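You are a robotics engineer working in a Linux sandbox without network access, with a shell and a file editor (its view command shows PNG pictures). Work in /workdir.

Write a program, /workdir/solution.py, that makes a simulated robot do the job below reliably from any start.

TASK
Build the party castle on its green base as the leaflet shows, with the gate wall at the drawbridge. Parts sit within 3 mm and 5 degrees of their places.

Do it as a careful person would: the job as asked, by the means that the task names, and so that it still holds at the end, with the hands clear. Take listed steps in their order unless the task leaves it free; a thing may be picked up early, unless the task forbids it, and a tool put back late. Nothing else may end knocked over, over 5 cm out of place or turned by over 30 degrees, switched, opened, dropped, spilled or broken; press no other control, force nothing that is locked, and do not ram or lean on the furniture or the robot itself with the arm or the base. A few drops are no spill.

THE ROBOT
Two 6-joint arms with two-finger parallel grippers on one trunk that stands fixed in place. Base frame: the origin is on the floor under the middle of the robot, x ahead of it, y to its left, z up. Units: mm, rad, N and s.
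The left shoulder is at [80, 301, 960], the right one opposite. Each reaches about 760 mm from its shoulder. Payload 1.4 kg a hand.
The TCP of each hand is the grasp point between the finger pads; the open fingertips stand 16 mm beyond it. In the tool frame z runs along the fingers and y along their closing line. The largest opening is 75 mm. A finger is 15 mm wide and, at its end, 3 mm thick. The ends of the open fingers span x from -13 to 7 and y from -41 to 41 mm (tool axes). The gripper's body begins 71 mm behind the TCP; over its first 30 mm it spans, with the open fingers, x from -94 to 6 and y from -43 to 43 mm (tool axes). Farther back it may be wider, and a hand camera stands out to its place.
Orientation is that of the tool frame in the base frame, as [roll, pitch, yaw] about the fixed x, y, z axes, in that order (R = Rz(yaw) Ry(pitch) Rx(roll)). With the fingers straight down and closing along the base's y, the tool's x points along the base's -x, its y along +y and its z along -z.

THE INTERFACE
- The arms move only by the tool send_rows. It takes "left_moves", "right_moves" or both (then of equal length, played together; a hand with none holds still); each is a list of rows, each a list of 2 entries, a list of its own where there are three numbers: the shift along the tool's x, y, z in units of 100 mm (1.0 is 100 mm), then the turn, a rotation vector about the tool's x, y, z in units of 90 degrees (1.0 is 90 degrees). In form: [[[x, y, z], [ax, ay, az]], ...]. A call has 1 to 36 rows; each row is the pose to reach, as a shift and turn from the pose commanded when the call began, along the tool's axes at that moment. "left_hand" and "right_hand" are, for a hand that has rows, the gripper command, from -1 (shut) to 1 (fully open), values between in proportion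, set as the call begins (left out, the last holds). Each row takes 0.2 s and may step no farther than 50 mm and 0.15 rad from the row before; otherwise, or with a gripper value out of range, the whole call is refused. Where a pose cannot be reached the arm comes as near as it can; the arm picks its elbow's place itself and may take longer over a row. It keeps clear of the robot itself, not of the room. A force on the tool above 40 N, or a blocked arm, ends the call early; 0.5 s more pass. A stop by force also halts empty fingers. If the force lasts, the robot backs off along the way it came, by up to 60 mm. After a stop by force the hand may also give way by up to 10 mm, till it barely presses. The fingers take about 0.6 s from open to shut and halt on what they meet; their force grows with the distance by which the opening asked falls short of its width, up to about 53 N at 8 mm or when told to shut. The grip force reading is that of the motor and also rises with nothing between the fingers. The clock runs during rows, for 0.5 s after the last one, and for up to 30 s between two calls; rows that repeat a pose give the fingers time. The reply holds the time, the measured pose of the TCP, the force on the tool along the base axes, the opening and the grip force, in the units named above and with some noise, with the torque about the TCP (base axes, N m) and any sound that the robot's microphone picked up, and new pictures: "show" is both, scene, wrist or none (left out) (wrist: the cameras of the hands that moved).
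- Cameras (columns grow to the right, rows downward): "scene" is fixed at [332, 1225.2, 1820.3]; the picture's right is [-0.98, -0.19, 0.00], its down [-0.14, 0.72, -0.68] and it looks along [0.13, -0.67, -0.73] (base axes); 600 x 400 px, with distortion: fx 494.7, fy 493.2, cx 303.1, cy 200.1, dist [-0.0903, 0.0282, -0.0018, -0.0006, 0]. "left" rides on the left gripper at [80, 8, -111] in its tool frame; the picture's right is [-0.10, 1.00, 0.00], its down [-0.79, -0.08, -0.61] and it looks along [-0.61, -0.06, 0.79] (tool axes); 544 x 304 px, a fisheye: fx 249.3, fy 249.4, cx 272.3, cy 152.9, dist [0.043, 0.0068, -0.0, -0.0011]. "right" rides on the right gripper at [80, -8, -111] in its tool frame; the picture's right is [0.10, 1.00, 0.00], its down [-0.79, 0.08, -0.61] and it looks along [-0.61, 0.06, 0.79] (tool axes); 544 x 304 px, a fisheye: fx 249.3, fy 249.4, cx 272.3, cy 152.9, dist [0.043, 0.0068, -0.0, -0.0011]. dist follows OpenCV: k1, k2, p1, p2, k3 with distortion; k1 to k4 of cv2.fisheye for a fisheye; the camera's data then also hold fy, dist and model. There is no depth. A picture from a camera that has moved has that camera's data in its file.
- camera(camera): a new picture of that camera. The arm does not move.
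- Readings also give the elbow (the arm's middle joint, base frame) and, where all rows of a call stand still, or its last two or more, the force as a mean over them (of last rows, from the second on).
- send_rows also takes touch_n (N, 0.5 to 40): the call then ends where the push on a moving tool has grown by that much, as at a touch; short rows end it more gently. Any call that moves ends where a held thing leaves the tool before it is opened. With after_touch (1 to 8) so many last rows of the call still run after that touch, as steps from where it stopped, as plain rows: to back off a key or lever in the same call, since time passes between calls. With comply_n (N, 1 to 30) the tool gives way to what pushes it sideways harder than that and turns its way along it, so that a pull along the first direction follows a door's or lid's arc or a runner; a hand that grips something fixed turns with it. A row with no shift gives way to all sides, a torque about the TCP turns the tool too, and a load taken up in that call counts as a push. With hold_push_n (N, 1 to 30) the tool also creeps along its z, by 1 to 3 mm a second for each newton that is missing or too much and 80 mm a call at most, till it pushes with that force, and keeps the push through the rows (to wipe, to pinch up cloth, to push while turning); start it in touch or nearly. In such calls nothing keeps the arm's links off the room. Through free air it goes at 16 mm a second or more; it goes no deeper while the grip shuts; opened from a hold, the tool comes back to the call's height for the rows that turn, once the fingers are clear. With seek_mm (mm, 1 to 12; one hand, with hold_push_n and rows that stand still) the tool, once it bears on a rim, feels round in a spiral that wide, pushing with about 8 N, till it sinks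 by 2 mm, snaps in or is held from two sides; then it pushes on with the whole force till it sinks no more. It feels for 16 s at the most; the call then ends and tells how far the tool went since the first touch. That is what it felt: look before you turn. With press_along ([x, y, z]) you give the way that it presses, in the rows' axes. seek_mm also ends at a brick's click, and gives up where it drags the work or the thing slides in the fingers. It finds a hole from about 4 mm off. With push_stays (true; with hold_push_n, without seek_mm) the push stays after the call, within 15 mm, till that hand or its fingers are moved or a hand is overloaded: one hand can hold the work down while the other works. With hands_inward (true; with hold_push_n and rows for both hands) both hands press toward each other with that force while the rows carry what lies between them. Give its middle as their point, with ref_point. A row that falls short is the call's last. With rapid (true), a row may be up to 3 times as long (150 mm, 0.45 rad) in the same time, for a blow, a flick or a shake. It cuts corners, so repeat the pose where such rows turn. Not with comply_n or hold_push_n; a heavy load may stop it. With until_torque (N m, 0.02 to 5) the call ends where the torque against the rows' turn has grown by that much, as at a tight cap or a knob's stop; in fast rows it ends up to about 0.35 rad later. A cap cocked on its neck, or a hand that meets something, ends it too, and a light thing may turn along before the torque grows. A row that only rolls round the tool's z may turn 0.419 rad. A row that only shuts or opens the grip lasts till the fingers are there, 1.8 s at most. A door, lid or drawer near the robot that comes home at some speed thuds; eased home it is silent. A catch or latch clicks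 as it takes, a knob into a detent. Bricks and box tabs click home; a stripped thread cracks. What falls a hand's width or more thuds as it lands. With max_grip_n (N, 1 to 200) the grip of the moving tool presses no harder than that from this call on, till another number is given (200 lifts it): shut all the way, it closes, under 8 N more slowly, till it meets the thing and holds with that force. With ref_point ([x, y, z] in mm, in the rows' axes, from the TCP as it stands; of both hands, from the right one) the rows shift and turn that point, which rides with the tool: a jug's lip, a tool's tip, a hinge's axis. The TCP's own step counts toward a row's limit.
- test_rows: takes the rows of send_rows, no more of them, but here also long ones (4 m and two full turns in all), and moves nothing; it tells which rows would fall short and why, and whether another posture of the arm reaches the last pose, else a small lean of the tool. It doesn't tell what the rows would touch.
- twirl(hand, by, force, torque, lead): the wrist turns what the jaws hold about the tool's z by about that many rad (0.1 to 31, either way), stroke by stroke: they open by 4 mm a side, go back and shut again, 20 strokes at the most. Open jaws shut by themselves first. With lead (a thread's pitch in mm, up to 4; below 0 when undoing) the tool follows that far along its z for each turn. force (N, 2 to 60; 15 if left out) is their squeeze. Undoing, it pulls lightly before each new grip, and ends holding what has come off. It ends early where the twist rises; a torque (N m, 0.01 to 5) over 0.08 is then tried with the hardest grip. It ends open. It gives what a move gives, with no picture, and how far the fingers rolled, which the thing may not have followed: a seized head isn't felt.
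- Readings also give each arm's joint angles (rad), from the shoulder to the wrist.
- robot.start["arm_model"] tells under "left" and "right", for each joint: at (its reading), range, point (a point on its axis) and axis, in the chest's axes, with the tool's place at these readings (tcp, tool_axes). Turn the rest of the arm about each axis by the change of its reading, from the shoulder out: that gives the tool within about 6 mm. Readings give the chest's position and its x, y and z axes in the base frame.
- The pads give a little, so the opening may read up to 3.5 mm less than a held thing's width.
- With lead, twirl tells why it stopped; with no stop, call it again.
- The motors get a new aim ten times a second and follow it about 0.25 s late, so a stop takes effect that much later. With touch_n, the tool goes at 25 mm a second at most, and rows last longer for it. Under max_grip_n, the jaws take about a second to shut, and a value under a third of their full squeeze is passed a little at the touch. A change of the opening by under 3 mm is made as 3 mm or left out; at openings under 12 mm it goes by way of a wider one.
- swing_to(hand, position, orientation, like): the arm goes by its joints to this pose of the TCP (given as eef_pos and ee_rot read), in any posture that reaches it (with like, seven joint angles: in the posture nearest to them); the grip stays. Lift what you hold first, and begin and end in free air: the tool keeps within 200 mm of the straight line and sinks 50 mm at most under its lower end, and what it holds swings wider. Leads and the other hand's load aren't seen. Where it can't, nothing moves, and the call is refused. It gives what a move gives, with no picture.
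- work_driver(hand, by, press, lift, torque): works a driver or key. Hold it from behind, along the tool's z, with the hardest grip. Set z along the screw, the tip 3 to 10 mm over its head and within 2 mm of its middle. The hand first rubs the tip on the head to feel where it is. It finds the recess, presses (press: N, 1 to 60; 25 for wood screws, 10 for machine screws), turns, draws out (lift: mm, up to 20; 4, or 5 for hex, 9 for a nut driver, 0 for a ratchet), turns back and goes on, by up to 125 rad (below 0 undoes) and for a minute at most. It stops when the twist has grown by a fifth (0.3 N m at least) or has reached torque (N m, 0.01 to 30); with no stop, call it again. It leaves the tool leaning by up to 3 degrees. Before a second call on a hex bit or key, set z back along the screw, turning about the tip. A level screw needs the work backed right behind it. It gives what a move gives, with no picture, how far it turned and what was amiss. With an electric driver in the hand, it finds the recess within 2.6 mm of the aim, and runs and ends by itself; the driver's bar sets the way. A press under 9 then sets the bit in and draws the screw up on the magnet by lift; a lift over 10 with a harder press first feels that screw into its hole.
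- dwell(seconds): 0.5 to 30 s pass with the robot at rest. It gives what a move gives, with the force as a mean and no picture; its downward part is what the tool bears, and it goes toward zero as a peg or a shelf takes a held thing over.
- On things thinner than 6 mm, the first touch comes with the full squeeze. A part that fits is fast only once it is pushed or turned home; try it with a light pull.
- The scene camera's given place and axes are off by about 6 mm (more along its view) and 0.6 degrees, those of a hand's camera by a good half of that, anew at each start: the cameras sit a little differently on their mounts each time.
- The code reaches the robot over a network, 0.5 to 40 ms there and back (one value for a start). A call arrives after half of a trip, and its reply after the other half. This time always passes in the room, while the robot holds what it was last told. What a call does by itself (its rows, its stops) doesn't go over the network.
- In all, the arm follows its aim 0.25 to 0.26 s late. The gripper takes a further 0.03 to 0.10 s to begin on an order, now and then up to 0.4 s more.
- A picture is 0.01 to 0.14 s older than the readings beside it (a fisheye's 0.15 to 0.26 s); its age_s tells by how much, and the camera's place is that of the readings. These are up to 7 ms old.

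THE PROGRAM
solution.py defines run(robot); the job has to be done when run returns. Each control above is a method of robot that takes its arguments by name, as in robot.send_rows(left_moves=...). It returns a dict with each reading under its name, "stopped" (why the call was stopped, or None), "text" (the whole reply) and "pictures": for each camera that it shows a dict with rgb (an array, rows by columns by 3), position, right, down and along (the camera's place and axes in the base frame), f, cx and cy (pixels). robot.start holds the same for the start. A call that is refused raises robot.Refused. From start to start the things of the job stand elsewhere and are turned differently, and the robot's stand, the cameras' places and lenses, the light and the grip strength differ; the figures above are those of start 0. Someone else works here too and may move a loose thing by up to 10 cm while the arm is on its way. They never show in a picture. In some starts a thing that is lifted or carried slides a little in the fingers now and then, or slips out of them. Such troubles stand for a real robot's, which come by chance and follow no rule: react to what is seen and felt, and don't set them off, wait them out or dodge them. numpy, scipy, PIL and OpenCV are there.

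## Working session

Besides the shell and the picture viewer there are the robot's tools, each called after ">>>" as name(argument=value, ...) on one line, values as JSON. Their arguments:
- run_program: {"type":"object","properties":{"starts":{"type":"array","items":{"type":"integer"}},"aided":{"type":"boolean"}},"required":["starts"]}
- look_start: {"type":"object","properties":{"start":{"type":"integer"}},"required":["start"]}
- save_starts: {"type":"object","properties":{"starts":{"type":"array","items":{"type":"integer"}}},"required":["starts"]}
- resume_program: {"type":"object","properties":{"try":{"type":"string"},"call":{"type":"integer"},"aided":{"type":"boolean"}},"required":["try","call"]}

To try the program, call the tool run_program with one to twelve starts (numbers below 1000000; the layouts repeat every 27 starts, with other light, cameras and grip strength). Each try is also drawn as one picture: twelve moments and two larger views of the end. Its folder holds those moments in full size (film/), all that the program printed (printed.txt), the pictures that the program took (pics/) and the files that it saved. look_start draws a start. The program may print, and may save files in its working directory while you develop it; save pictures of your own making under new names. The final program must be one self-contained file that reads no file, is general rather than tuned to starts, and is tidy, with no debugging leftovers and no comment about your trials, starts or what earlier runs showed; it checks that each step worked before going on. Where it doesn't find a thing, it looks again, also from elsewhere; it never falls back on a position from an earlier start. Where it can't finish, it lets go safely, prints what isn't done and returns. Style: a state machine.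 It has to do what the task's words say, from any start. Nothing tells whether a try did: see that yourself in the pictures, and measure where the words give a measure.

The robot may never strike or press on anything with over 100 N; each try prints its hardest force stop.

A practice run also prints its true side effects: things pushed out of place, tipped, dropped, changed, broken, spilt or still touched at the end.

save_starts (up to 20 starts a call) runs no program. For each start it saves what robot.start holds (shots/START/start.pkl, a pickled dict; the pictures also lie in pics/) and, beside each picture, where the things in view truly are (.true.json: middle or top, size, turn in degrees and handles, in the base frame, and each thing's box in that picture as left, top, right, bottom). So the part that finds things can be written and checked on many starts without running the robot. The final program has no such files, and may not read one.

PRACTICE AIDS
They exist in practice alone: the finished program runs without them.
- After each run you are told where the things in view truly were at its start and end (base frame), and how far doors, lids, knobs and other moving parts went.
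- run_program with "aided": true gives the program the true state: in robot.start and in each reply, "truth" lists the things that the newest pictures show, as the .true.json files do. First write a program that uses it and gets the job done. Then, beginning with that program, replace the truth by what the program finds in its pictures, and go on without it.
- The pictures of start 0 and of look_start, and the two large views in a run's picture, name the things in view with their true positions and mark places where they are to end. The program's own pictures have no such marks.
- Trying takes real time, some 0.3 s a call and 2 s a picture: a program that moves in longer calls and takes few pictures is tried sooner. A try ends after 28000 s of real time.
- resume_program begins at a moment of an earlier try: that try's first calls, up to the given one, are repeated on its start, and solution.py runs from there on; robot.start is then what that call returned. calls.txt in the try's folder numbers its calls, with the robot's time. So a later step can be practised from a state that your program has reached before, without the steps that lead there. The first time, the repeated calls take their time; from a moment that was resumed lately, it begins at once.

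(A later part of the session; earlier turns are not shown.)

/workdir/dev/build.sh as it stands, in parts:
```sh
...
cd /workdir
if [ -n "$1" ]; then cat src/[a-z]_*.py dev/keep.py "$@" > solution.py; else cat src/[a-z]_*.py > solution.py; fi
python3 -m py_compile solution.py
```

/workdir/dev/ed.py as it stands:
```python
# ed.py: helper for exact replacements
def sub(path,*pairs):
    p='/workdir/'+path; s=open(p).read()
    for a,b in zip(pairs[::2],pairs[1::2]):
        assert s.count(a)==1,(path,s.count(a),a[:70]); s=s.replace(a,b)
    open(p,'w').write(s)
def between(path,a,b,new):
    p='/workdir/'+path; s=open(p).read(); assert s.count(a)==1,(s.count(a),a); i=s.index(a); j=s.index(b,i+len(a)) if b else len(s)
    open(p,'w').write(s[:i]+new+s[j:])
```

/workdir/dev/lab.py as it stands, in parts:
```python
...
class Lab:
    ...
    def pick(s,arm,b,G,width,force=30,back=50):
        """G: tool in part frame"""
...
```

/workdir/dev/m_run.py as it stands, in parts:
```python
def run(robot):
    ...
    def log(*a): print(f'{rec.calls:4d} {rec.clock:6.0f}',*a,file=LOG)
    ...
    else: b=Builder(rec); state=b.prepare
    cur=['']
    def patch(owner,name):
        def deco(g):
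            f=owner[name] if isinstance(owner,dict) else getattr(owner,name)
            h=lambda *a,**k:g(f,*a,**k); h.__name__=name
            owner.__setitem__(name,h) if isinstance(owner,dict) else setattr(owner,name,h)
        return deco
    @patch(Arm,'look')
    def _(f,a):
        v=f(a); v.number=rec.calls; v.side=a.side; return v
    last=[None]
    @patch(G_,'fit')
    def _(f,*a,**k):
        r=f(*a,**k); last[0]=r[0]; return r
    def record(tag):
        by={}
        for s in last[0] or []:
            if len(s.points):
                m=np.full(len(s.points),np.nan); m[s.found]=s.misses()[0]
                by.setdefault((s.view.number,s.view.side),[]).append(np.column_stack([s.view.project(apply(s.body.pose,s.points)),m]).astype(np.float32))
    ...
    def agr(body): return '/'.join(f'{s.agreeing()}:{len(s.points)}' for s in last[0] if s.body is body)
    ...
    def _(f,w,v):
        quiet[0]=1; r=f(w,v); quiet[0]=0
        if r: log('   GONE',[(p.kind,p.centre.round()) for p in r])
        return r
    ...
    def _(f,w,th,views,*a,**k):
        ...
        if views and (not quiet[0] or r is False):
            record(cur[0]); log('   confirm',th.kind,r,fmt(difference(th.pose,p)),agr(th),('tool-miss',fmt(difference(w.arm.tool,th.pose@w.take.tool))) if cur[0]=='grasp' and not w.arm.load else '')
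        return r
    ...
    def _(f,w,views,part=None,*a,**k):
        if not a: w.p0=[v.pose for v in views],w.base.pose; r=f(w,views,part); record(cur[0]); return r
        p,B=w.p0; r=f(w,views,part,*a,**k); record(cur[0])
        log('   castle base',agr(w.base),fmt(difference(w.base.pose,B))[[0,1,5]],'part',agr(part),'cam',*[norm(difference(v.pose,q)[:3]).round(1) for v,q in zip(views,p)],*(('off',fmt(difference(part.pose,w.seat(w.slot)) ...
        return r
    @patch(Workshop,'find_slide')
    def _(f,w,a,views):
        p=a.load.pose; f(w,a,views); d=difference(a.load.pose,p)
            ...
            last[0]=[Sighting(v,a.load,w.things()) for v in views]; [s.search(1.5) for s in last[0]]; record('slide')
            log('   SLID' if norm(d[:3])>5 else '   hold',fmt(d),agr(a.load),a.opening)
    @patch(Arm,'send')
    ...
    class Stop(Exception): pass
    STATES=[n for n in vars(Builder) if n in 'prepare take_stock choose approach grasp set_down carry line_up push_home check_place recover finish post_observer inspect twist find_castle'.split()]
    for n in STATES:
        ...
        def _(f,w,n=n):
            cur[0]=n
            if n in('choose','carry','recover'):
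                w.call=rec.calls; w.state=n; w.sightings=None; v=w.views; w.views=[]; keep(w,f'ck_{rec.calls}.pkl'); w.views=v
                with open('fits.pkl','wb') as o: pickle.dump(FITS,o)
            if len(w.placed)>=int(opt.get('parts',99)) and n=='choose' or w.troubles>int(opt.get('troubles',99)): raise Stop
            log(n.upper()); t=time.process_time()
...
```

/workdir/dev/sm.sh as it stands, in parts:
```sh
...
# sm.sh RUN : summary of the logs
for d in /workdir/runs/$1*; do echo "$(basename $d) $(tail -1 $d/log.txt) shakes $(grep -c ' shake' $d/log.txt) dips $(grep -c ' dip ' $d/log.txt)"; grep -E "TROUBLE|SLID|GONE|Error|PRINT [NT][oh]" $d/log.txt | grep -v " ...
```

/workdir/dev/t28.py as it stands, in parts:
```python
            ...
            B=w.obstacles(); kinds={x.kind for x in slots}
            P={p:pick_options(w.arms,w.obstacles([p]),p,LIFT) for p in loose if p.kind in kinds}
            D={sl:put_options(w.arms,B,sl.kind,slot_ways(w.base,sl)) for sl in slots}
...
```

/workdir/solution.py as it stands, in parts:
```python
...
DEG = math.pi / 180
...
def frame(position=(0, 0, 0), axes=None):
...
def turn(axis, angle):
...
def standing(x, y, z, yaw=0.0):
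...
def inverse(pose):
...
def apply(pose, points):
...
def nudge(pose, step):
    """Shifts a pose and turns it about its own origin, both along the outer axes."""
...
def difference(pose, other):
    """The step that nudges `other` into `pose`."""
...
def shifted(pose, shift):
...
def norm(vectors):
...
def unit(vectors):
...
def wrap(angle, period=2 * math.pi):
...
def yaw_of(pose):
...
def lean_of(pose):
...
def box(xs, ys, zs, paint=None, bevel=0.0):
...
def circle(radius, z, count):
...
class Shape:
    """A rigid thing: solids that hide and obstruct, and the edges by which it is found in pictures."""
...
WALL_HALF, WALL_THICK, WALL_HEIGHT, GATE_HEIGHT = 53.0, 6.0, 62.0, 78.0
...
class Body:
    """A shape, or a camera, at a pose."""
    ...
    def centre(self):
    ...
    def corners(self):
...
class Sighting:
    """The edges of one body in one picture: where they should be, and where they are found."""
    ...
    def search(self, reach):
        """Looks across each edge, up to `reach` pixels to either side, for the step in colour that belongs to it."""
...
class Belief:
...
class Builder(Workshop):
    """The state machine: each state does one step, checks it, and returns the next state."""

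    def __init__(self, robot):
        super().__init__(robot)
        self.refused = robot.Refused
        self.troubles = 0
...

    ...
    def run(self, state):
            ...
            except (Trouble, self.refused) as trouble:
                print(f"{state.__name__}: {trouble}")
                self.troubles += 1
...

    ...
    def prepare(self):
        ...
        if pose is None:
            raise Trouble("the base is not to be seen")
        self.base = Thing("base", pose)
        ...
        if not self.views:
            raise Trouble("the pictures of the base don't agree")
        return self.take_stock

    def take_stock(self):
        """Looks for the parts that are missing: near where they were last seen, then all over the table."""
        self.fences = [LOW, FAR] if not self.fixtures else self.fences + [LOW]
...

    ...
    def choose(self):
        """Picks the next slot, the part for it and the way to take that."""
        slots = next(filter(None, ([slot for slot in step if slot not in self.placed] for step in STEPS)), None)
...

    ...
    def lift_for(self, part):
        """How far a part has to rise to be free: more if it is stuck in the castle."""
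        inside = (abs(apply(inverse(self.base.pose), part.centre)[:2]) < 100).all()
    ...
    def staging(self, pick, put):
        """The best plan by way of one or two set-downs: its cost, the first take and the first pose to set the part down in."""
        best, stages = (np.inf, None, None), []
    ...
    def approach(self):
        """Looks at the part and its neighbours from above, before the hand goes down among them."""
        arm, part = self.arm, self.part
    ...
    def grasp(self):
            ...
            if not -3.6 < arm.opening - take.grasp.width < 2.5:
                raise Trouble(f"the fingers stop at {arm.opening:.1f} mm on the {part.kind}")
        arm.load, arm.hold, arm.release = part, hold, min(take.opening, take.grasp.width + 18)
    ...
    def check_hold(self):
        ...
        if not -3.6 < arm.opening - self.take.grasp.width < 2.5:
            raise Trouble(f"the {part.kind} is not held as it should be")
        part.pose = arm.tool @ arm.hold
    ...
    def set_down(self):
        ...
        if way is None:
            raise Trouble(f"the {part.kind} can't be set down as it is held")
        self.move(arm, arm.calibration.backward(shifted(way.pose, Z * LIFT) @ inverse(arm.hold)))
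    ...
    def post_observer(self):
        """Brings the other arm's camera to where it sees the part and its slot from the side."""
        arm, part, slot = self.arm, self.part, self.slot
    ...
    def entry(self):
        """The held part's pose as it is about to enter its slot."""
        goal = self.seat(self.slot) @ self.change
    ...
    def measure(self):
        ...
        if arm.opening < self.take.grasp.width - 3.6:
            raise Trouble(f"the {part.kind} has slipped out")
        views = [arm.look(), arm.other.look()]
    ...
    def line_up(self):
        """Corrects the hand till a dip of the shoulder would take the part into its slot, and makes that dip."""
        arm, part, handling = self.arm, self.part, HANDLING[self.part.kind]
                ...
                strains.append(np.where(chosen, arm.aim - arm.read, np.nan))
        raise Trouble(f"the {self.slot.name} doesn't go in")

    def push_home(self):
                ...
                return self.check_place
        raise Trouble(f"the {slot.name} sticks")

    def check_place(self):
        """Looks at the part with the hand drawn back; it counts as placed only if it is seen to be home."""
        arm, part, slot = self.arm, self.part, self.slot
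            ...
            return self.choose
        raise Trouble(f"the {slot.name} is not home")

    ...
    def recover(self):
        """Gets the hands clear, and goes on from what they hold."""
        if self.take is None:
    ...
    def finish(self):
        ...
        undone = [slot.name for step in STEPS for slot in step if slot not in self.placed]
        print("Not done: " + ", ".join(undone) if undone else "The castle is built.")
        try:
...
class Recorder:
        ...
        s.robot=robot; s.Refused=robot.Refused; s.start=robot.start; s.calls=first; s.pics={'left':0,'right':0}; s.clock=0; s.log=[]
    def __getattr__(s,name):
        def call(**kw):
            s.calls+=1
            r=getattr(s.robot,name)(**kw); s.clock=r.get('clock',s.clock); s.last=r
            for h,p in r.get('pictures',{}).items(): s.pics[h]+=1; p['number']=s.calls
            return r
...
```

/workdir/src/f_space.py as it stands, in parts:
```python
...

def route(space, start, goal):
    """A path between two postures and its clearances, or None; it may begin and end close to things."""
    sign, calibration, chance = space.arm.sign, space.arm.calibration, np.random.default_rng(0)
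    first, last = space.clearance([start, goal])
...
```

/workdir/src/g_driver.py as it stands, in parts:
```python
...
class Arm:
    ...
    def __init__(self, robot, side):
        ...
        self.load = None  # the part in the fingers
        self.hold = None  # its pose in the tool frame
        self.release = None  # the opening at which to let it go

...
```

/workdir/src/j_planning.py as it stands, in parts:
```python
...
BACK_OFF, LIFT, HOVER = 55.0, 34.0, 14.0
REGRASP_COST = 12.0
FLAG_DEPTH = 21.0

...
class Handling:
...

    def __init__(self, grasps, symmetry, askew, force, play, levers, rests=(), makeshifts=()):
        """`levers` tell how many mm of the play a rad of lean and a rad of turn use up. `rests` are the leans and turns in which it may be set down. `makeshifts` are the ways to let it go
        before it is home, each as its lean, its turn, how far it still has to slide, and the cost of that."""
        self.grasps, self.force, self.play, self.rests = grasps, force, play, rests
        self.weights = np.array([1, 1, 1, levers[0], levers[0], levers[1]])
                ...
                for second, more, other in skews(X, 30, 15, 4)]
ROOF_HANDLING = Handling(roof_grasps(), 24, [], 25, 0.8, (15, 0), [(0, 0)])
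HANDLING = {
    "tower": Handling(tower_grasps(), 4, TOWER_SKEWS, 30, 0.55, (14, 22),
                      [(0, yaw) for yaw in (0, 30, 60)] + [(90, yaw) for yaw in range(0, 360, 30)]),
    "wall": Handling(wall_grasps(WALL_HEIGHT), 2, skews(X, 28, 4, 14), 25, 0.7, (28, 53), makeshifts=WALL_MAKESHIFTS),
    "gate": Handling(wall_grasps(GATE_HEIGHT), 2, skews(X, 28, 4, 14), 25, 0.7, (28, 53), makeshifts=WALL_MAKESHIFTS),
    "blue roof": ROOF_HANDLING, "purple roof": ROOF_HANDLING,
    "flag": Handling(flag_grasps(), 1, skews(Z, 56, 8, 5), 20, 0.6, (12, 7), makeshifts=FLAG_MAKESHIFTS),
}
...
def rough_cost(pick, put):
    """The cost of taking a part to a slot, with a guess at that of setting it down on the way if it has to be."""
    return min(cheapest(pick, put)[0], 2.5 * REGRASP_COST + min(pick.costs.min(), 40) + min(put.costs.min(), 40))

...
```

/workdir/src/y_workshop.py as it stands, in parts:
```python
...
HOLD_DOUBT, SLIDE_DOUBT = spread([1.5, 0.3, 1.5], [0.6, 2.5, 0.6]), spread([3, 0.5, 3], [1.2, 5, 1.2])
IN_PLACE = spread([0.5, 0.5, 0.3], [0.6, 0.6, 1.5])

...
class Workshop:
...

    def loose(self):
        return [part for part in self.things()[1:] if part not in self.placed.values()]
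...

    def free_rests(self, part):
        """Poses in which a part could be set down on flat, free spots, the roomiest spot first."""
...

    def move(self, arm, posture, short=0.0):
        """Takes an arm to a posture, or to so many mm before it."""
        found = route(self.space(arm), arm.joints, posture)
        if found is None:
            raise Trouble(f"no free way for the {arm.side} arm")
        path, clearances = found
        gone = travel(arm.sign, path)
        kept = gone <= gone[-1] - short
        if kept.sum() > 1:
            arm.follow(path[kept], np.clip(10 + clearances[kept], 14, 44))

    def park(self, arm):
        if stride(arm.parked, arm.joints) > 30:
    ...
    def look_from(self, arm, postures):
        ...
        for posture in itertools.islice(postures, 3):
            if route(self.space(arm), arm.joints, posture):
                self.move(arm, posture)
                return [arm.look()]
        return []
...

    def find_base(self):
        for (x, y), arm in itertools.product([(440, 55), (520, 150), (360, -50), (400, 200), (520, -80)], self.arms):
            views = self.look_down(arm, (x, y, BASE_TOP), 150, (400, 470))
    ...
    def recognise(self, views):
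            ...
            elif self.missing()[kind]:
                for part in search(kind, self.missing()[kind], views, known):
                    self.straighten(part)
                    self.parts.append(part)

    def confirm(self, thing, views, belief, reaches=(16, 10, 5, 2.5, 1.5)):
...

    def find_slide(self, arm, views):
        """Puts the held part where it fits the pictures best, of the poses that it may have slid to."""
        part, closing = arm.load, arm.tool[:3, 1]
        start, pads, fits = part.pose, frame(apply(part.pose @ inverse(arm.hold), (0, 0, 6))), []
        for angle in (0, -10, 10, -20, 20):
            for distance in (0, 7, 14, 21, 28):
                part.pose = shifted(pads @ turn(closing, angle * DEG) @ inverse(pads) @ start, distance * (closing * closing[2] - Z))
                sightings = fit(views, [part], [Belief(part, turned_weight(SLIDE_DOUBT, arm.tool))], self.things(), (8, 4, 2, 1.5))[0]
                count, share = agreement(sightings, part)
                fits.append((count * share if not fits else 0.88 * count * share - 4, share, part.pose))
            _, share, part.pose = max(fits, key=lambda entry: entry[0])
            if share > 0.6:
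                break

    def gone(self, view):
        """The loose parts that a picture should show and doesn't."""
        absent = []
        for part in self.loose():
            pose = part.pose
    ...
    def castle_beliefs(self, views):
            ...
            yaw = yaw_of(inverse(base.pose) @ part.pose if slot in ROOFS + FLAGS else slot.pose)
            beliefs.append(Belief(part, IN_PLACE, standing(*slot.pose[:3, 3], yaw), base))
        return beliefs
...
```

```bash
cd /workdir && python3 - <<'EOF'
exec(open('dev/ed.py').read())
# ---- workshop
between('src/y_workshop.py','    def find_slide(','    def gone(','''    def find_slide(self, arm, views):
        """Puts the held part where it fits the pictures best: where it was, or where it may have slid to since it was taken."""
        part = arm.load
        tool = part.pose @ inverse(arm.hold)
        closing, pads, fits = tool[:3, 1], tool @ frame(Z * 6), []
        starts = [shifted(pads @ turn(Y, angle * DEG) @ frame(-Z * 6) @ arm.first_hold, distance * (closing * closing[2] - Z))
                  for angle in (0, -10, 10, -20, 20) for distance in (0, 7, 14, 21, 28)]
        for part.pose in [part.pose, *starts]:
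            sightings = fit(views, [part], [Belief(part, turned_weight(SLIDE_DOUBT, tool))], self.things(), (8, 4, 2, 1.5))[0]
            count, total = sum(each.agreeing() for each in sightings), sum(len(each.points) for each in sightings)
            fits.append((1.8 * count - 0.8 * total - 15 * bool(fits), part.pose))
            if agreement(sightings[-1:], part)[1] > 0.72:
                break
        part.pose = max(fits, key=lambda entry: entry[0])[1]

''')
sub('src/y_workshop.py',
'''        """The loose parts that a picture should show and doesn't."""
        absent = []
        for part in self.loose():''','''        """The loose things that a picture should show and doesn't."""
        absent = []
        for part in self.loose() + [self.base] * (not self.placed):''',
'''IN_PLACE = spread([0.5, 0.5, 0.3], [0.6, 0.6, 1.5])''','''IN_PLACE, FLAG_IN_PLACE = spread([0.5, 0.5, 0.3], [0.6, 0.6, 1.5]), spread([0.7, 0.7, 0.4], [2.5, 2.5, 3])''',
'Belief(part, IN_PLACE, standing(','Belief(part, FLAG_IN_PLACE if slot in FLAGS else IN_PLACE, standing(',
'''                for part in search(kind, self.missing()[kind], views, known):
                    self.straighten(part)
                    self.parts.append(part)
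''','''                self.parts += search(kind, self.missing()[kind], views, known)
        for part in self.loose():
            self.straighten(part)
''',
'''    def find_base(self):
        for (x, y), arm in itertools.product([(440, 55), (520, 150), (360, -50), (400, 200), (520, -80)], self.arms):''',
'''    def find_base(self):
        for (x, y), arm in itertools.product([(440, 55), (520, 150), (360, -50), (400, 200), (520, -80)], self.free_arms()):''',
'''    def loose(self):''','''    def free_arms(self):
        return [arm for arm in self.arms if not arm.load]

    def loose(self):''',
'''    def free_rests(self, part):''','''    def blocked(self, slot, part):
        """Whether another loose part is in a part's way into a slot."""
        skin = apply(self.seat(slot), part_balls(part.shape)[..., :3].reshape(-1, 3))
        return any(other.distance(skin + Z * rise).min() < 0 for other in self.loose() if other is not part for rise in (0, slot.depth))

    def free_rests(self, part):''',
'''    def park(self, arm):''','''    def rise(self, arm):
        """Lifts a hand straight up, as far as it needs to come free with what it holds."""
        tools = np.array([shifted(arm.tool, Z * height) for height in range(0, 130, 8)])
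        postures = arm.calibration.backward(tools)
        count = max(1, np.cumprod(arm.calibration.leeway(postures) > -0.05).sum())
        best = self.space(arm).clearance(np.nan_to_num(postures[:count]), 9.0).argmax()
        if best:
            arm.line(tools[best], 12)

    def park(self, arm):''',
'''        found = route(self.space(arm), arm.joints, posture)
        if found is None:
            raise Trouble(f"no free way for the {arm.side} arm")
        path, clearances = found
        gone = travel(arm.sign, path)
        kept = gone <= gone[-1] - short
        if kept.sum() > 1:
            arm.follow(path[kept], np.clip(10 + clearances[kept], 14, 44))
''','''        found = route(self.space(arm), arm.joints, posture, self.chance)
        if found:
            arm.follow(found[0], np.clip(10 + found[1], 14, 44))
        return bool(found)

    def move(self, arm, posture):
        if not self.try_move(arm, posture):
            raise Trouble(f"no free way for the {arm.side} arm")
''',
'''    def move(self, arm, posture, short=0.0):
        """Takes an arm to a posture, or to so many mm before it."""''','''    def try_move(self, arm, posture):
        """Takes an arm to a posture, if there is a free way."""''',
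'''            if route(self.space(arm), arm.joints, posture):
                self.move(arm, posture)
                return [arm.look()]''','''            if self.try_move(arm, posture):
                return [arm.look()]''')
sub('src/f_space.py','def route(space, start, goal):','def route(space, start, goal, chance):',
 'sign, calibration, chance = space.arm.sign, space.arm.calibration, np.random.default_rng(0)','sign, calibration = space.arm.sign, space.arm.calibration')
sub('src/g_driver.py','''        self.hold = None  # its pose in the tool frame
''','''        self.hold = self.first_hold = None  # its pose in the tool frame, now and when it was taken
''')
sub('src/j_planning.py',
'''    def __init__(self, grasps, symmetry, askew, force, play, levers, rests=(), makeshifts=()):
        """`levers` tell how many mm of the play a rad of lean and a rad of turn use up. `rests` are the leans and turns in which it may be set down. `makeshifts` are the ways to let it go
        before it is home, each as its lean, its turn, how far it still has to slide, and the cost of that."""
        self.grasps, self.force, self.play, self.rests = grasps, force, play, rests''',
'''    def __init__(self, grasps, symmetry, askew, force, play, levers, rests, regrasp, makeshifts=()):
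        """`levers` tell how many mm of the play a rad of lean and a rad of turn use up. `rests` are the leans and turns
        in which it may be set down, and `regrasp` is the cost of that. `makeshifts` are the ways to let it go before
        it is home, each as its lean, its turn, how far it still has to slide, and the cost of that."""
        self.grasps, self.force, self.play, self.rests, self.regrasp = grasps, force, play, rests, regrasp''',
'REGRASP_COST = 12.0\n','',
'ROOF_HANDLING = Handling(roof_grasps(), 24, [], 25, 0.8, (15, 0), [(0, 0)])',
'''UPRIGHT = [(0, yaw) for yaw in range(0, 360, 45)]
ROOF_HANDLING = Handling(roof_grasps(), 24, [], 25, 0.8, (15, 0), UPRIGHT[:1], 12)''',
'[(90, yaw) for yaw in range(0, 360, 30)]),','[(90, yaw) for yaw in range(0, 360, 30)], 12),',
'''Handling(wall_grasps(WALL_HEIGHT), 2, skews(X, 28, 4, 14), 25, 0.7, (28, 53), makeshifts=WALL_MAKESHIFTS)''','''Handling(wall_grasps(WALL_HEIGHT), 2, skews(X, 28, 4, 14), 25, 0.7, (28, 53), UPRIGHT[:4], 60, WALL_MAKESHIFTS)''',
'''Handling(wall_grasps(GATE_HEIGHT), 2, skews(X, 28, 4, 14), 25, 0.7, (28, 53), makeshifts=WALL_MAKESHIFTS)''','''Handling(wall_grasps(GATE_HEIGHT), 2, skews(X, 28, 4, 14), 25, 0.7, (28, 53), UPRIGHT[:4], 60, WALL_MAKESHIFTS)''',
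'(12, 7), makeshifts=FLAG_MAKESHIFTS)','(12, 7), UPRIGHT, np.inf, FLAG_MAKESHIFTS)',
'2.5 * REGRASP_COST + min(pick.costs.min(), 40)','2.5 * min(pick.handling.regrasp, 100) + min(pick.costs.min(), 40)')
EOF
cat > src/z_builder.py <<'EOF'


# ---------------------------------------------------------------- the job, state by state

MOST_STEPS, MOST_TROUBLES = 500, 40
MOST_POSTS = 3  # how many places the watching camera tries before it makes do with a poor view


class Builder(Workshop):
    """The state machine: each state does one step, checks it, and returns the next state.

    prepare > take_stock > choose > approach > grasp > carry > post_observer > line_up > push_home > check_place > choose ...
    A part that can't be put in as it can be taken goes by way of set_down. Any trouble leads to recover.
    """

    def __init__(self, robot):
        super().__init__(robot)
        self.refused = robot.Refused
        self.troubles = 0
        self.failures = collections.Counter()  # how often each thing that was tried has gone wrong
        self.calibrated = False
        self.searching = True  # whether parts have to be looked for
        self.doubtful = False  # whether the castle has to be looked over
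        self.clues = []  # where parts were last seen that are no longer there
        self.views, self.posts = [], []
        self.slot = self.part = self.take = self.rest = self.change = None

    @property
    def arm(self):
        return self.take.arm

    def run(self, state):
        for _ in range(MOST_STEPS):
            try:
                state = state()
            except (Trouble, self.refused) as trouble:
                print(f"{state.__name__}: {trouble}")
                self.troubles += 1
                state = self.recover
            if state is None or self.troubles >= MOST_TROUBLES:
                break
        self.finish()

    # ---- getting to know the table

    def prepare(self):
        for arm in self.arms:
            arm.synchronise()
            arm.grip(FULL_OPENING, 1)
        for arm in self.arms:
            self.park(arm)
        pose = self.find_base()
        if pose is None:
            raise Trouble("the base is not to be seen")
        self.base = Thing("base", pose)
        self.views = self.calibrate()
        if not self.views:
            raise Trouble("the pictures of the base don't agree")
        self.calibrated = True
        return self.take_stock

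    def take_stock(self):
        """Looks for the parts that are missing: near where they were last seen, then all over the table."""
        self.fences.append(LOW)
        rounds = [[spot + offset[:2] for spot in self.clues for offset in ring]
                  for ring in ([(0, 0), (40, 40)], circle(110, 0, 5))] * bool(self.clues)
        for spots in rounds + [SURVEY, np.add(SURVEY, (45, -50))]:
            self.views += self.survey(spots)
            self.recognise(self.views)
            if not self.missing():
                break
        edge = min(body.corners[:, 1].min() for body in self.things() + self.fixtures) - 25
        self.fences = [Body(np.eye(4), Shape([box((560, 1500), (-1500, edge), (600, 1500))]))]
        if not any(fixture.kind == "leaflet" for fixture in self.fixtures):
            self.fences.append(Body(frame(X * 120), FAR.shape))
        self.views, self.clues, self.searching = [], [], False
        return self.choose

    def forget(self, things):
        """Notes that things are not where they were thought to be."""
        parts = [part for part in self.parts if part in things]
        self.parts = [part for part in self.parts if part not in parts]
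        self.placed = {slot: part for slot, part in self.placed.items() if part not in parts}
        self.views, self.clues = [], self.clues + [part.centre[:2] for part in parts]
        self.searching |= bool(parts)
        self.doubtful |= self.base in things
        return self.choose

    def inspect(self):
        """Looks the castle over from several sides; what is not in its place has to be found and put in again."""
        for arm in self.arms:
            self.park(arm)
        views = [view for arm in self.free_arms() for view in self.base_views(arm, 4 // len(self.free_arms()))]
        absent = self.check_castle(views)
        if self.base in absent:
            pose = self.find_base()
            if pose is None:
                raise Trouble("the base is not to be seen")
            change = pose @ inverse(self.base.pose)
            for thing in [self.base, *self.placed.values()]:
                thing.pose = change @ thing.pose
            return self.inspect
        self.forget(absent)
        self.doubtful = False
        return self.choose

    # ---- planning

    def open_slots(self):
        """The empty slots of the first step of the leaflet that has any."""
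        return next(filter(None, ([slot for slot in step if slot not in self.placed] for step in STEPS)), [])

    def choose(self):
        """Picks the next slot, the part for it and the way to take that."""
        if self.doubtful:
            return self.inspect
        if self.take and self.arm.load:
            return self.carry if self.rest is None else self.set_down
        if self.searching:
            return self.take_stock
        slots = self.open_slots()
        picks = {part: self.ways_to_take(part) for part in self.loose() if any(slot.kind == part.kind for slot in slots)}
        now, later = {}, {}
        for slot in slots:
            others = [Thing(other.kind, self.base.pose @ other.pose) for other in slots if other is not slot]
            now[slot], later[slot] = (put_options(self.arms, self.obstacles() + more, slot.kind, slot_ways(self.base, slot))
                                      for more in ([], others))
        pairs = [(slot, part) for slot in slots for part in picks if part.kind == slot.kind and not self.blocked(slot, part)]
        for self.slot, self.part in ranked_jobs(*({(slot, part): rough_cost(picks[part], puts[slot]) for slot, part in pairs}
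                                                  for puts in (now, later))):
            plan = (*cheapest(picks[self.part], now[self.slot]), None)
            if plan[0] > HANDLING[self.part.kind].regrasp + 4:
                plan = min(plan, self.staging(picks[self.part], now[self.slot]), key=lambda each: each[0])
            cost, self.take, self.rest = plan
            if np.isfinite(cost):
                return self.approach
        if picks and self.failures[tuple(slots)] < 2:
            self.failures[tuple(slots)] += 1
            return self.forget(picks)
        return None

    def ways_to_take(self, part):
        options = pick_options(self.arms, self.obstacles(part), part, self.lift_for(part))
        for key, take in options.details.items():
            options.costs[key] += 6 * self.failures[part, take.arm, id(take.grasp)]
        return options

    def lift_for(self, part):
        """How far a part has to rise to be free: more if it is stuck in the castle."""
        inside = (abs(apply(inverse(self.base.pose), part.centre)[:2]) < 100).all()
        return max(LIFT, BASE_TOP + TOWER_TOP + HOVER - part.pose[2, 3]) if inside and part.kind in ("wall", "gate") else LIFT

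    def staging(self, pick, put):
        """The best plan by way of one or two set-downs: its cost, the first take and the first pose to set the part down in."""
        best, stages, regrasp = (np.inf, None, None), [], pick.handling.regrasp
        if np.isfinite(pick.costs.min() + put.costs.min()):
            for poses in itertools.islice(self.free_rests(self.part), 9):
                stages += [(pose, put_options(self.arms, self.obstacles(self.part), self.part.kind, [Way(pose, [LIFT], 0.0)]))
                           for pose in poses]
                onward = [cheapest(options, put)[0] for _, options in stages]
                for (pose, options), direct in zip(stages, onward):
                    first, take = cheapest(pick, options)
                    if np.isfinite(first):
                        rest = min([direct] + [regrasp + cheapest(options, second)[0] + last
                                               for (_, second), last in zip(stages, onward) if np.isfinite(last)])
                        best = min(best, (first + regrasp + rest, take, pose), key=lambda plan: plan[0])
                if best[0] < 2 * regrasp:
                    break
        return best

    # ---- taking a part

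    def approach(self):
        """Looks at the part and its neighbours from above, before the hand goes down among them."""
        arm, part = self.arm, self.part
        part.pose = self.take.pose
        self.park(arm.other)
        near = arm.calibration.backward(backed_off(part.pose @ self.take.tool, BACK_OFF))
        self.views = self.look_from(arm, self.vantages(arm, np.add(circle(65, 0, 8), part.centre), (210, 330),
                                                       lambda postures, eyes: stride(postures, near) - eyes[:, 2], [LOW]))
        absent = self.gone(self.views[0]) if self.views else []
        if absent:
            return self.forget(absent)
        arm.grip(self.take.opening, 3)
        return self.grasp

    def grasp(self):
        """Brings the fingers round the part, looking on the way, shuts them and lifts it."""
        arm, part, take = self.arm, self.part, self.take
        self.failures[part, arm, id(take.grasp)] += 1
        level = abs(part.pose[2, :3]).max() > 0.9999 and part.kind != "flag"
        belief = Belief(part, spread(5, [0.7, 0.7, 4] if level else 4))
        if self.views:
            self.confirm(part, self.views, belief)
        self.move(arm, arm.calibration.backward(backed_off(part.pose @ take.tool, BACK_OFF)))
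        for distance, pace in ((20, 16), (0, 9)):
            self.views.append(arm.look())
            if self.confirm(part, self.views, belief, (10, 5, 2.5, 1.5)) is False:
                return self.forget([part])
            arm.line(backed_off(part.pose @ take.tool, distance), pace)
        self.confirm(part, self.views + [arm.look()], belief, (6, 3, 1.5))
        if norm(difference(arm.tool, part.pose @ take.tool)[:3]) > 2.0:
            arm.trim(part.pose @ take.tool)
        self.views = []
        hold = squared(inverse(arm.tool) @ part.pose, take.grasp)
        force = HANDLING[part.kind].force
        gently = take.skew > 0 and part.kind in ("wall", "gate")
        arm.grip(0, 7, max_grip_n=3 if gently else force)
        if not gently and not self.holding():
            arm.grip(0, 5)
            if not self.holding():
                raise Trouble(f"the fingers stop at {arm.opening:.1f} mm on the {part.kind}")
        arm.load, arm.hold, arm.first_hold, arm.release = part, hold, hold, min(take.opening, take.grasp.width + 18)
        arm.line(shifted(arm.tool, Z * take.lift), 12)
        arm.grip(0, 3, max_grip_n=force)
        self.check_hold()
        self.failures[part, arm, id(take.grasp)] -= 1
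        return self.choose

    def holding(self):
        return -3.6 < self.arm.opening - self.take.grasp.width < 2.5

    def check_hold(self):
        """Makes sure that the part is in the fingers; a tower shows the hand's own camera how it sits there."""
        arm, part = self.arm, self.part
        if not self.holding():
            raise Trouble(f"the {part.kind} is not held as it should be")
        if part.kind == "tower":
            self.find_slide(arm, [arm.look()])
            arm.hold = inverse(arm.tool) @ part.pose

    # ---- putting it down to take it anew

    def set_down(self):
        """Puts the held part down as planned, or else on any free spot."""
        arm, part = self.arm, self.part
        self.park(arm.other)
        planned = [] if self.rest is None else [[self.rest]]
        ways = (best_way(arm, self.obstacles(), [Way(pose, [LIFT], 0.0) for pose in poses])
                for poses in itertools.chain(planned, self.free_rests(part)) if poses)
        way = next(filter(None, ways), None)
        if way is None:
            raise Trouble(f"the {part.kind} can't be set down as it is held")
        self.move(arm, arm.calibration.backward(shifted(way.pose, Z * LIFT) @ inverse(arm.hold)))
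        self.check_hold()
        arm.line(shifted(way.pose, -Z * 5) @ inverse(arm.hold), 9)
        self.let_go()
        part.pose = way.pose
        if self.confirm(part, [arm.look()], Belief(part, spread(4, 3))) is False:
            return self.forget([part])
        self.straighten(part)
        return self.choose

    def let_go(self):
        arm = self.arm
        arm.load = None
        arm.grip(arm.release, 4)
        arm.line(backed_off(arm.tool, BACK_OFF), 14)

    # ---- putting it in its place

    def carry(self):
        """Brings the part over its slot, high enough to be clear even if it has slid down in the fingers."""
        arm, part = self.arm, self.part
        self.park(arm.other)
        slots = [slot for slot in self.open_slots() if slot.kind == part.kind and not self.blocked(slot, part)]
        for self.slot in sorted(slots, key=lambda slot, planned=self.slot: slot is not planned):
            way = best_way(arm, self.obstacles(), slot_ways(self.base, self.slot))
            if way:
                self.change, self.posts = inverse(self.base.pose @ self.slot.pose) @ way.pose, []
                postures = arm.calibration.backward(np.array([shifted(self.entry(), Z * (HOVER + more)) for more in (20, 10, 0)])
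                                                    @ inverse(arm.hold))
                free = (arm.calibration.leeway(postures) > 0) & (self.space(arm).clearance(np.nan_to_num(postures)) > SNUG)
                self.move(arm, postures[free.argmax() if free.any() else -1])
                return self.post_observer
        return self.set_down

    def post_observer(self):
        """Brings the other arm's camera to where it sees the part and its slot from the side."""
        arm, part, slot = self.arm, self.part, self.slot
        goal = self.seat(slot) @ self.change
        tools = np.array([shifted(goal, Z * rise) for rise in (0, slot.depth / 2, slot.depth + 2 * HOVER)]) @ inverse(arm.hold)
        postures = arm.calibration.backward(np.array([*tools, backed_off(tools[0], BACK_OFF)]))
        swept = [body for posture in postures[~np.isnan(postures).any(1)] for body in arm.bodies(posture, arm.release)]
        mouth, hand = self.entry()[:3, 3], arm.bodies()
        facing = unit((arm.camera(arm.joints).pose[:3, 3] - mouth) * [1, 1, 0])
        marks = [self.placed[support] for support in slot.supports] or [self.base]

        def awkwardness(_, eyes):
            ways = unit(eyes - mouth)
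            tried = sum(np.maximum(0, 300 - 600 * norm(ways - unit(post - mouth))) for post in self.posts)
            return norm(eyes - mouth) + 200 * abs(ways @ facing) + 300 * abs(ways[..., 2] - 0.55) + tried

        def clarity(posture):
            camera = arm.other.camera(posture)
            counts = [(norm(apply(body.pose, Sighting(camera, body, self.things() + hand + [part]).points) - mouth) < 95).sum()
                      for body in [part, *marks]]
            return 1 / np.mean(1 / (np.array(counts) + 1.0)) / (100 + awkwardness(posture, camera.pose[:3, 3])) ** 2

        arm.other.grip(0, 1, max_grip_n=10)
        found = self.vantages(arm.other, np.add(circle(50, 0, 8), mouth), (170, 400), awkwardness, swept + [Body(goal, part.shape)])
        self.look_from(arm.other, sorted(itertools.islice(found, 40), key=clarity, reverse=True))
        self.posts.append(arm.other.camera(arm.other.joints).pose[:3, 3])
        return self.line_up

    def entry(self):
        """The held part's pose as it is about to enter its slot."""
        goal = self.seat(self.slot) @ self.change
        return goal @ frame(Z * (self.slot.depth - self.change[2, 3]) / self.change[2, 2])

    def measure(self, free=True):
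        """Finds how the held part stands to the castle, with both cameras; tells whether the watching one shows it well.
        While the part is `free` of its slot, it is looked for wherever it may have slid to."""
        arm, part, mount = self.arm, self.part, self.arm.calibration.mount
        if not self.holding():
            raise Trouble(f"the {part.kind} has slipped out")
        views = [arm.look(), arm.other.look()]
        part.pose = arm.tool @ arm.hold
        absent = self.check_castle(views, part)
        self.doubtful |= bool(absent)
        if self.base in absent or any(self.placed[support] in absent for support in self.slot.supports):
            raise Trouble("the castle is not as it was")
        part.pose = expected = views[0].pose @ inverse(mount) @ arm.hold
        if free:
            self.find_slide(arm, views)
        belief = Belief(part, turned_weight(HOLD_DOUBT, arm.tool), inverse(views[0].pose) @ part.pose, views[0])
        sightings = self.fit_castle(views, part, belief)
        count, share = agreement([sighting for sighting in sightings if sighting.view is views[1]], part)
        if shown(sightings, [part]):
            arm.hold = mount @ inverse(views[0].pose) @ part.pose
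        else:
            part.pose = expected
        return count >= 15 and share > 0.55 or len(self.posts) >= MOST_POSTS

    def line_up(self):
        """Corrects the hand till a dip of the shoulder would take the part into its slot, and makes that dip."""
        arm, part, handling = self.arm, self.part, HANDLING[self.part.kind]
        chosen, strains = None, []
        if not self.measure():
            return self.post_observer
        for attempt in range(22):
            if chosen is None:
                joints = arm.calibration.backward(nudge(self.entry(), difference(arm.tool @ arm.hold, part.pose)) @ inverse(arm.hold))
                if not arm.calibration.leeway(joints) > -0.1:
                    break
                arm.shake_to(joints + SHOULDER * HOVER / arm.slopes()[2, 1])
                strains.append(arm.aim - arm.read)
            if not self.measure():
                return self.post_observer
            entry = self.entry()
            angle, pose = arm.dipped(entry[2, 3])
            miss = handling.weights * difference(pose, entry)
            if max(abs(miss[:3] @ entry[:3, :2]).max() + abs(miss[5]), *abs(miss[3:5])) < handling.play * (1 + attempt / 30):
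                arm.dip(angle - 4 / arm.slopes()[2, 1])
                self.measure()
                miss = difference(part.pose, self.entry())
                if miss[2] < -1.8 and norm(miss[:2]) < 3.5 and norm(miss[3:5]) < 6 * DEG:
                    return self.push_home
                chosen = None
                continue
            chosen, step = finest_step(handling.weights[:, None] * arm.slopes(), miss, handling.play)
            if chosen is not None:
                arm.shake(arm.read + step + np.nansum(strains, 0) / (0.5 + np.isfinite(strains).sum(0)), chosen)
                strains.append(np.where(chosen, arm.aim - arm.read, np.nan))
        raise Trouble(f"the {self.slot.name} doesn't go in")

    def push_home(self):
        arm, part, slot = self.arm, self.part, self.slot
        for beyond, near in ((3, 1.5), (3, 2.5), (6, 3.5)):
            goal = self.seat(slot) @ self.change @ frame(-Z * beyond)
            arm.line(nudge(arm.tool, difference(goal @ inverse(arm.hold), part.pose @ inverse(arm.hold))), 10)
            self.measure(free=False)
            if part.pose[2, 3] < (self.seat(slot) @ self.change)[2, 3] + near:
                self.let_go()
                return self.check_place
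        raise Trouble(f"the {slot.name} sticks")

    def check_place(self):
        """Looks at the part with the hand drawn back; it counts as placed only if it is seen to be home."""
        arm, part, slot = self.arm, self.part, self.slot
        views = [arm.look(), arm.other.look()]
        seat = self.seat(slot)
        part.pose = nearest_like(seat @ standing(0, 0, 0, yaw_of(self.change)), part.kind, seat)
        self.doubtful |= bool(self.check_castle(views, part))
        sightings = [each for each in self.fit_castle(views, part, Belief(part, spread(2, 3))) if each.body is part]
        if shown(sightings, [part]) is False:
            self.doubtful = True
            return self.forget([part])
        middle = Z * np.mean([*(point[2] for each in sightings for point in each.points[each.found]), part.shape.centre[2]])
        miss = apply(part.pose, middle) - apply(self.seat(slot), middle)
        if miss[2] > 2.3 or norm(miss[:2]) > 4 or lean_of(part.pose) > 7 * DEG:
            raise Trouble(f"the {slot.name} is not home")
        self.placed[slot] = part
        self.doubtful |= not self.open_slots()
        return self.choose

    # ---- when things go wrong, and the end

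    def recover(self):
        """Gets the hands clear, and goes on from what they hold."""
        if not self.calibrated:
            return self.prepare
        if self.take is None:
            return self.choose
        arm, part = self.arm, self.part
        if arm.load:
            arm.grip(0, 4)
            if not self.holding():
                self.let_go()
                self.doubtful = bool(self.placed)
                return self.forget([part])
            self.try_move(arm.other, arm.other.parked)
            self.rise(arm)
            self.failures[part] += 1
            if self.failures[part] % 3 == 0 and HANDLING[part.kind].regrasp < 20:
                self.failures[part, arm, id(self.take.grasp)] += 1
                return self.set_down
        elif part.distance(arm.tool[None, :3, 3])[0] < 25:
            arm.release = self.take.opening
            self.let_go()
        return self.choose

    def finish(self):
        """Puts down what is still held, takes the hands away and reports."""
        steps = [self.set_down] * bool(self.take and self.arm.load) + [functools.partial(self.park, arm) for arm in self.arms]
        for step in steps:
            try:
                step()
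            except (Trouble, self.refused) as trouble:
                print(f"finish: {trouble}")
        undone = [slot.name for step in STEPS for slot in step if slot not in self.placed]
        print("Not done: " + ", ".join(undone) if undone else "The castle is built.")


def run(robot):
    builder = Builder(robot)
    builder.run(builder.prepare)
EOF
cat >> src/y_workshop.py <<'EOF'

    def check_castle(self, views, part=None):
        """Fits the cameras and the castle to pictures; returns the pieces of it that they should show and don't."""
        sightings = self.fit_castle(views, part)
        return [body for body in [self.base, *self.placed.values()] if shown(sightings, [body]) is False]
EOF
python3 - <<'EOF'
exec(open('/workdir/dev/ed.py').read())
sub('dev/keep.py',"            for h,p in r.get('pictures',{}).items()","            if r.get('truth') is not None and name=='camera': s.truth=r['truth']; s.watch(r['truth'])\n            for h,p in r.get('pictures',{}).items()",
"    def __getattr__(s,name):\n        def call","    truth=None; watch=staticmethod(lambda t:0)\n    def __getattr__(s,name):\n        def call")
sub('dev/m_run.py',"    cur=['']\n","""    cur=['']
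    NAME={'tower':'castle tower','wall':'castle wall','gate':'gate wall','flag':'castle flag','base':'castle base'}
    def things(t): return t['things'] if isinstance(t,dict) and 'things' in t else [x for v in t.values() for x in things(v)] if isinstance(t,dict) else t
    def true(p):
        if rec.truth is None: return ''
        T=[t for t in things(rec.truth) if t['name']==NAME.get(p.kind,'tower roof')]; c=apply(p.pose,p.shape.centre*([0,0,1] if p.kind=='flag' else 1))
        if not T: return 'true?'
        t=min(T,key=lambda t:norm(t['centre']-c)); per={'tower':90,'wall':180,'gate':180}.get(p.kind,360)
        return f"true {np.int32(np.round(t['centre']-c))} L{t['tilt']}"+('' if 'roof' in p.kind else f" Y{wrap(t['yaw']-yaw_of(p.pose)/DEG,per):.0f}")
    seen={}
    def watch(t):
        now={}
        for x in things(t): now.setdefault(x['name'],[]).append(np.array(x['centre']))
        for k,v in now.items():
            for c in v:
                if k in seen and min(norm(c-o) for o in seen[k])>4 and (b.part is None or norm(c-b.part.centre)>45) and (b.take is None or norm(c-b.arm.tool[:3,3])>75) and all(norm(c-q.centre)>9 for q in b.things()) and b.fixtures: log('   TRULY MOVED',k,c)
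            seen.setdefault(k,[]).extend(c for c in v if all(norm(c-o)>1 for o in seen[k]))
    rec.watch=watch
""",
"[(p.kind,p.centre.round()) for p in r])","[(p.kind,np.int32(p.centre).tolist(),true(p)) for p in r])",
"if cur[0]=='grasp' and not w.arm.load else '')","if cur[0]=='grasp' and not w.arm.load else '',true(th))",
"""        if not a: w.p0=[v.pose for v in views],w.base.pose; r=f(w,views,part); record(cur[0]); return r
""","""        if not a:
            w.p0=[v.pose for v in views],w.base.pose; r=f(w,views,part); record(cur[0])
            for s,q in [(None,w.base),*w.placed.items()]:
                if shown(r,[q]) is False or cur[0]=='inspect': log('   ABSENT' if shown(r,[q]) is False else '   seen',s and s.name,agr(q),fmt(difference(q.pose,w.base.pose@s.pose)) if s else '',true(q))
            return r
""",
"w.entry()[2,3]+5) else ()))","w.entry()[2,3]+5) else ()),true(part))",
"agr(a.load),a.opening)","agr(a.load),a.opening,true(a.load))",
"if n in('choose','carry','recover'):","if n in('choose','recover','turn_flag'):",
" or w.troubles>int(opt.get('troubles',99)): raise Stop"," or w.troubles>int(opt.get('troubles',99)): raise Stop",
"post_observer inspect twist find_castle'","post_observer inspect turn_flag'")
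EOF
sed -i 's/TROUBLE|SLID|GONE|Error/TROUBLE|SLID|GONE|ABSENT|TRULY|Error/' dev/sm.sh; echo "parts=99 troubles=6 views=1" > dev/options.txt; dev/build.sh dev/m_run.py && python3 -m pyflakes solution.py 2>/dev/null | head; sed -i "s/w.obstacles(\[p\])/w.obstacles(p)/" dev/t28.py; (python3 dev/t28.py "range(0,27,2)" > viz/t28a.txt 2>&1 &) ; python3 dev/t28.py "range(1,27,2)" > viz/t28b.txt 2>&1; sleep 20; sort -n viz/t28a.txt viz/t28b.txt
```

```text
Still running in the background as job /tmp/bash_jobs.1000/f07dc3901bed (pid 5967).
```

```bash
cd /workdir; cat /tmp/bash_jobs.1000/f07dc3901bed/rc 2>/dev/null; tail -5 /tmp/bash_jobs.1000/f07dc3901bed/stdout; tail -5 /tmp/bash_jobs.1000/f07dc3901bed/stderr; wc -l viz/t28a.txt viz/t28b.txt; cut -c1-220 viz/t28a.txt | tail -30; cut -c1-220 viz/t28b.txt | tail -30; wc -l src/*
```

```text
  8 viz/t28a.txt
  8 viz/t28b.txt
 16 total
0 T[L>L] WL14d32 FR7s16 FL22s16t20 61s
2 FL2s24 89s
4 WL6d8 WR17d40l3 FR7s16 FL8s16l6 58s
6 TL13s20 T[->LR] WR3s4 WL18s20d16 FR4s32 FL3s32 FL4s40 60s
8 T[L>LR] 76s
10 WL6d8 FL10l6 FL22s8t-20 62s
12 TL9s10 FL4s8 FL6s8l6 87s
14 T[->LR] WL6d8 FR3s16 FL2s24 FL4s16 FR5s24 64s
1 WL6s4 WR11d32 WR11s12d8 FL6l6 FR7s16 FL25s24t-40 60s
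3 WR8d16 85s
5 WR3s4 WL5s4 WR20d62l6 FR7s16 FL8s16l6 60s
7 WR5s4 WL7d16 FR5s24 FL5s8 FL5l3 64s
9 FL2s16 FL5l3 FL24s8t-40 FL25s32t20 70s
11 FL8s16l6 FL2s16 FL22s16t20 68s
13 FL1s8 FR3s32 FL4s24 82s
15 TL7s20 76s
   102 src/a_geometry.py
   237 src/b_shapes.py
   240 src/c_vision.py
   128 src/d_arm.py
    81 src/e_calibration.py
   161 src/f_space.py
   189 src/g_driver.py
   219 src/i_finding.py
   242 src/j_planning.py
   299 src/y_workshop.py
   437 src/z_builder.py
  2335 total
```

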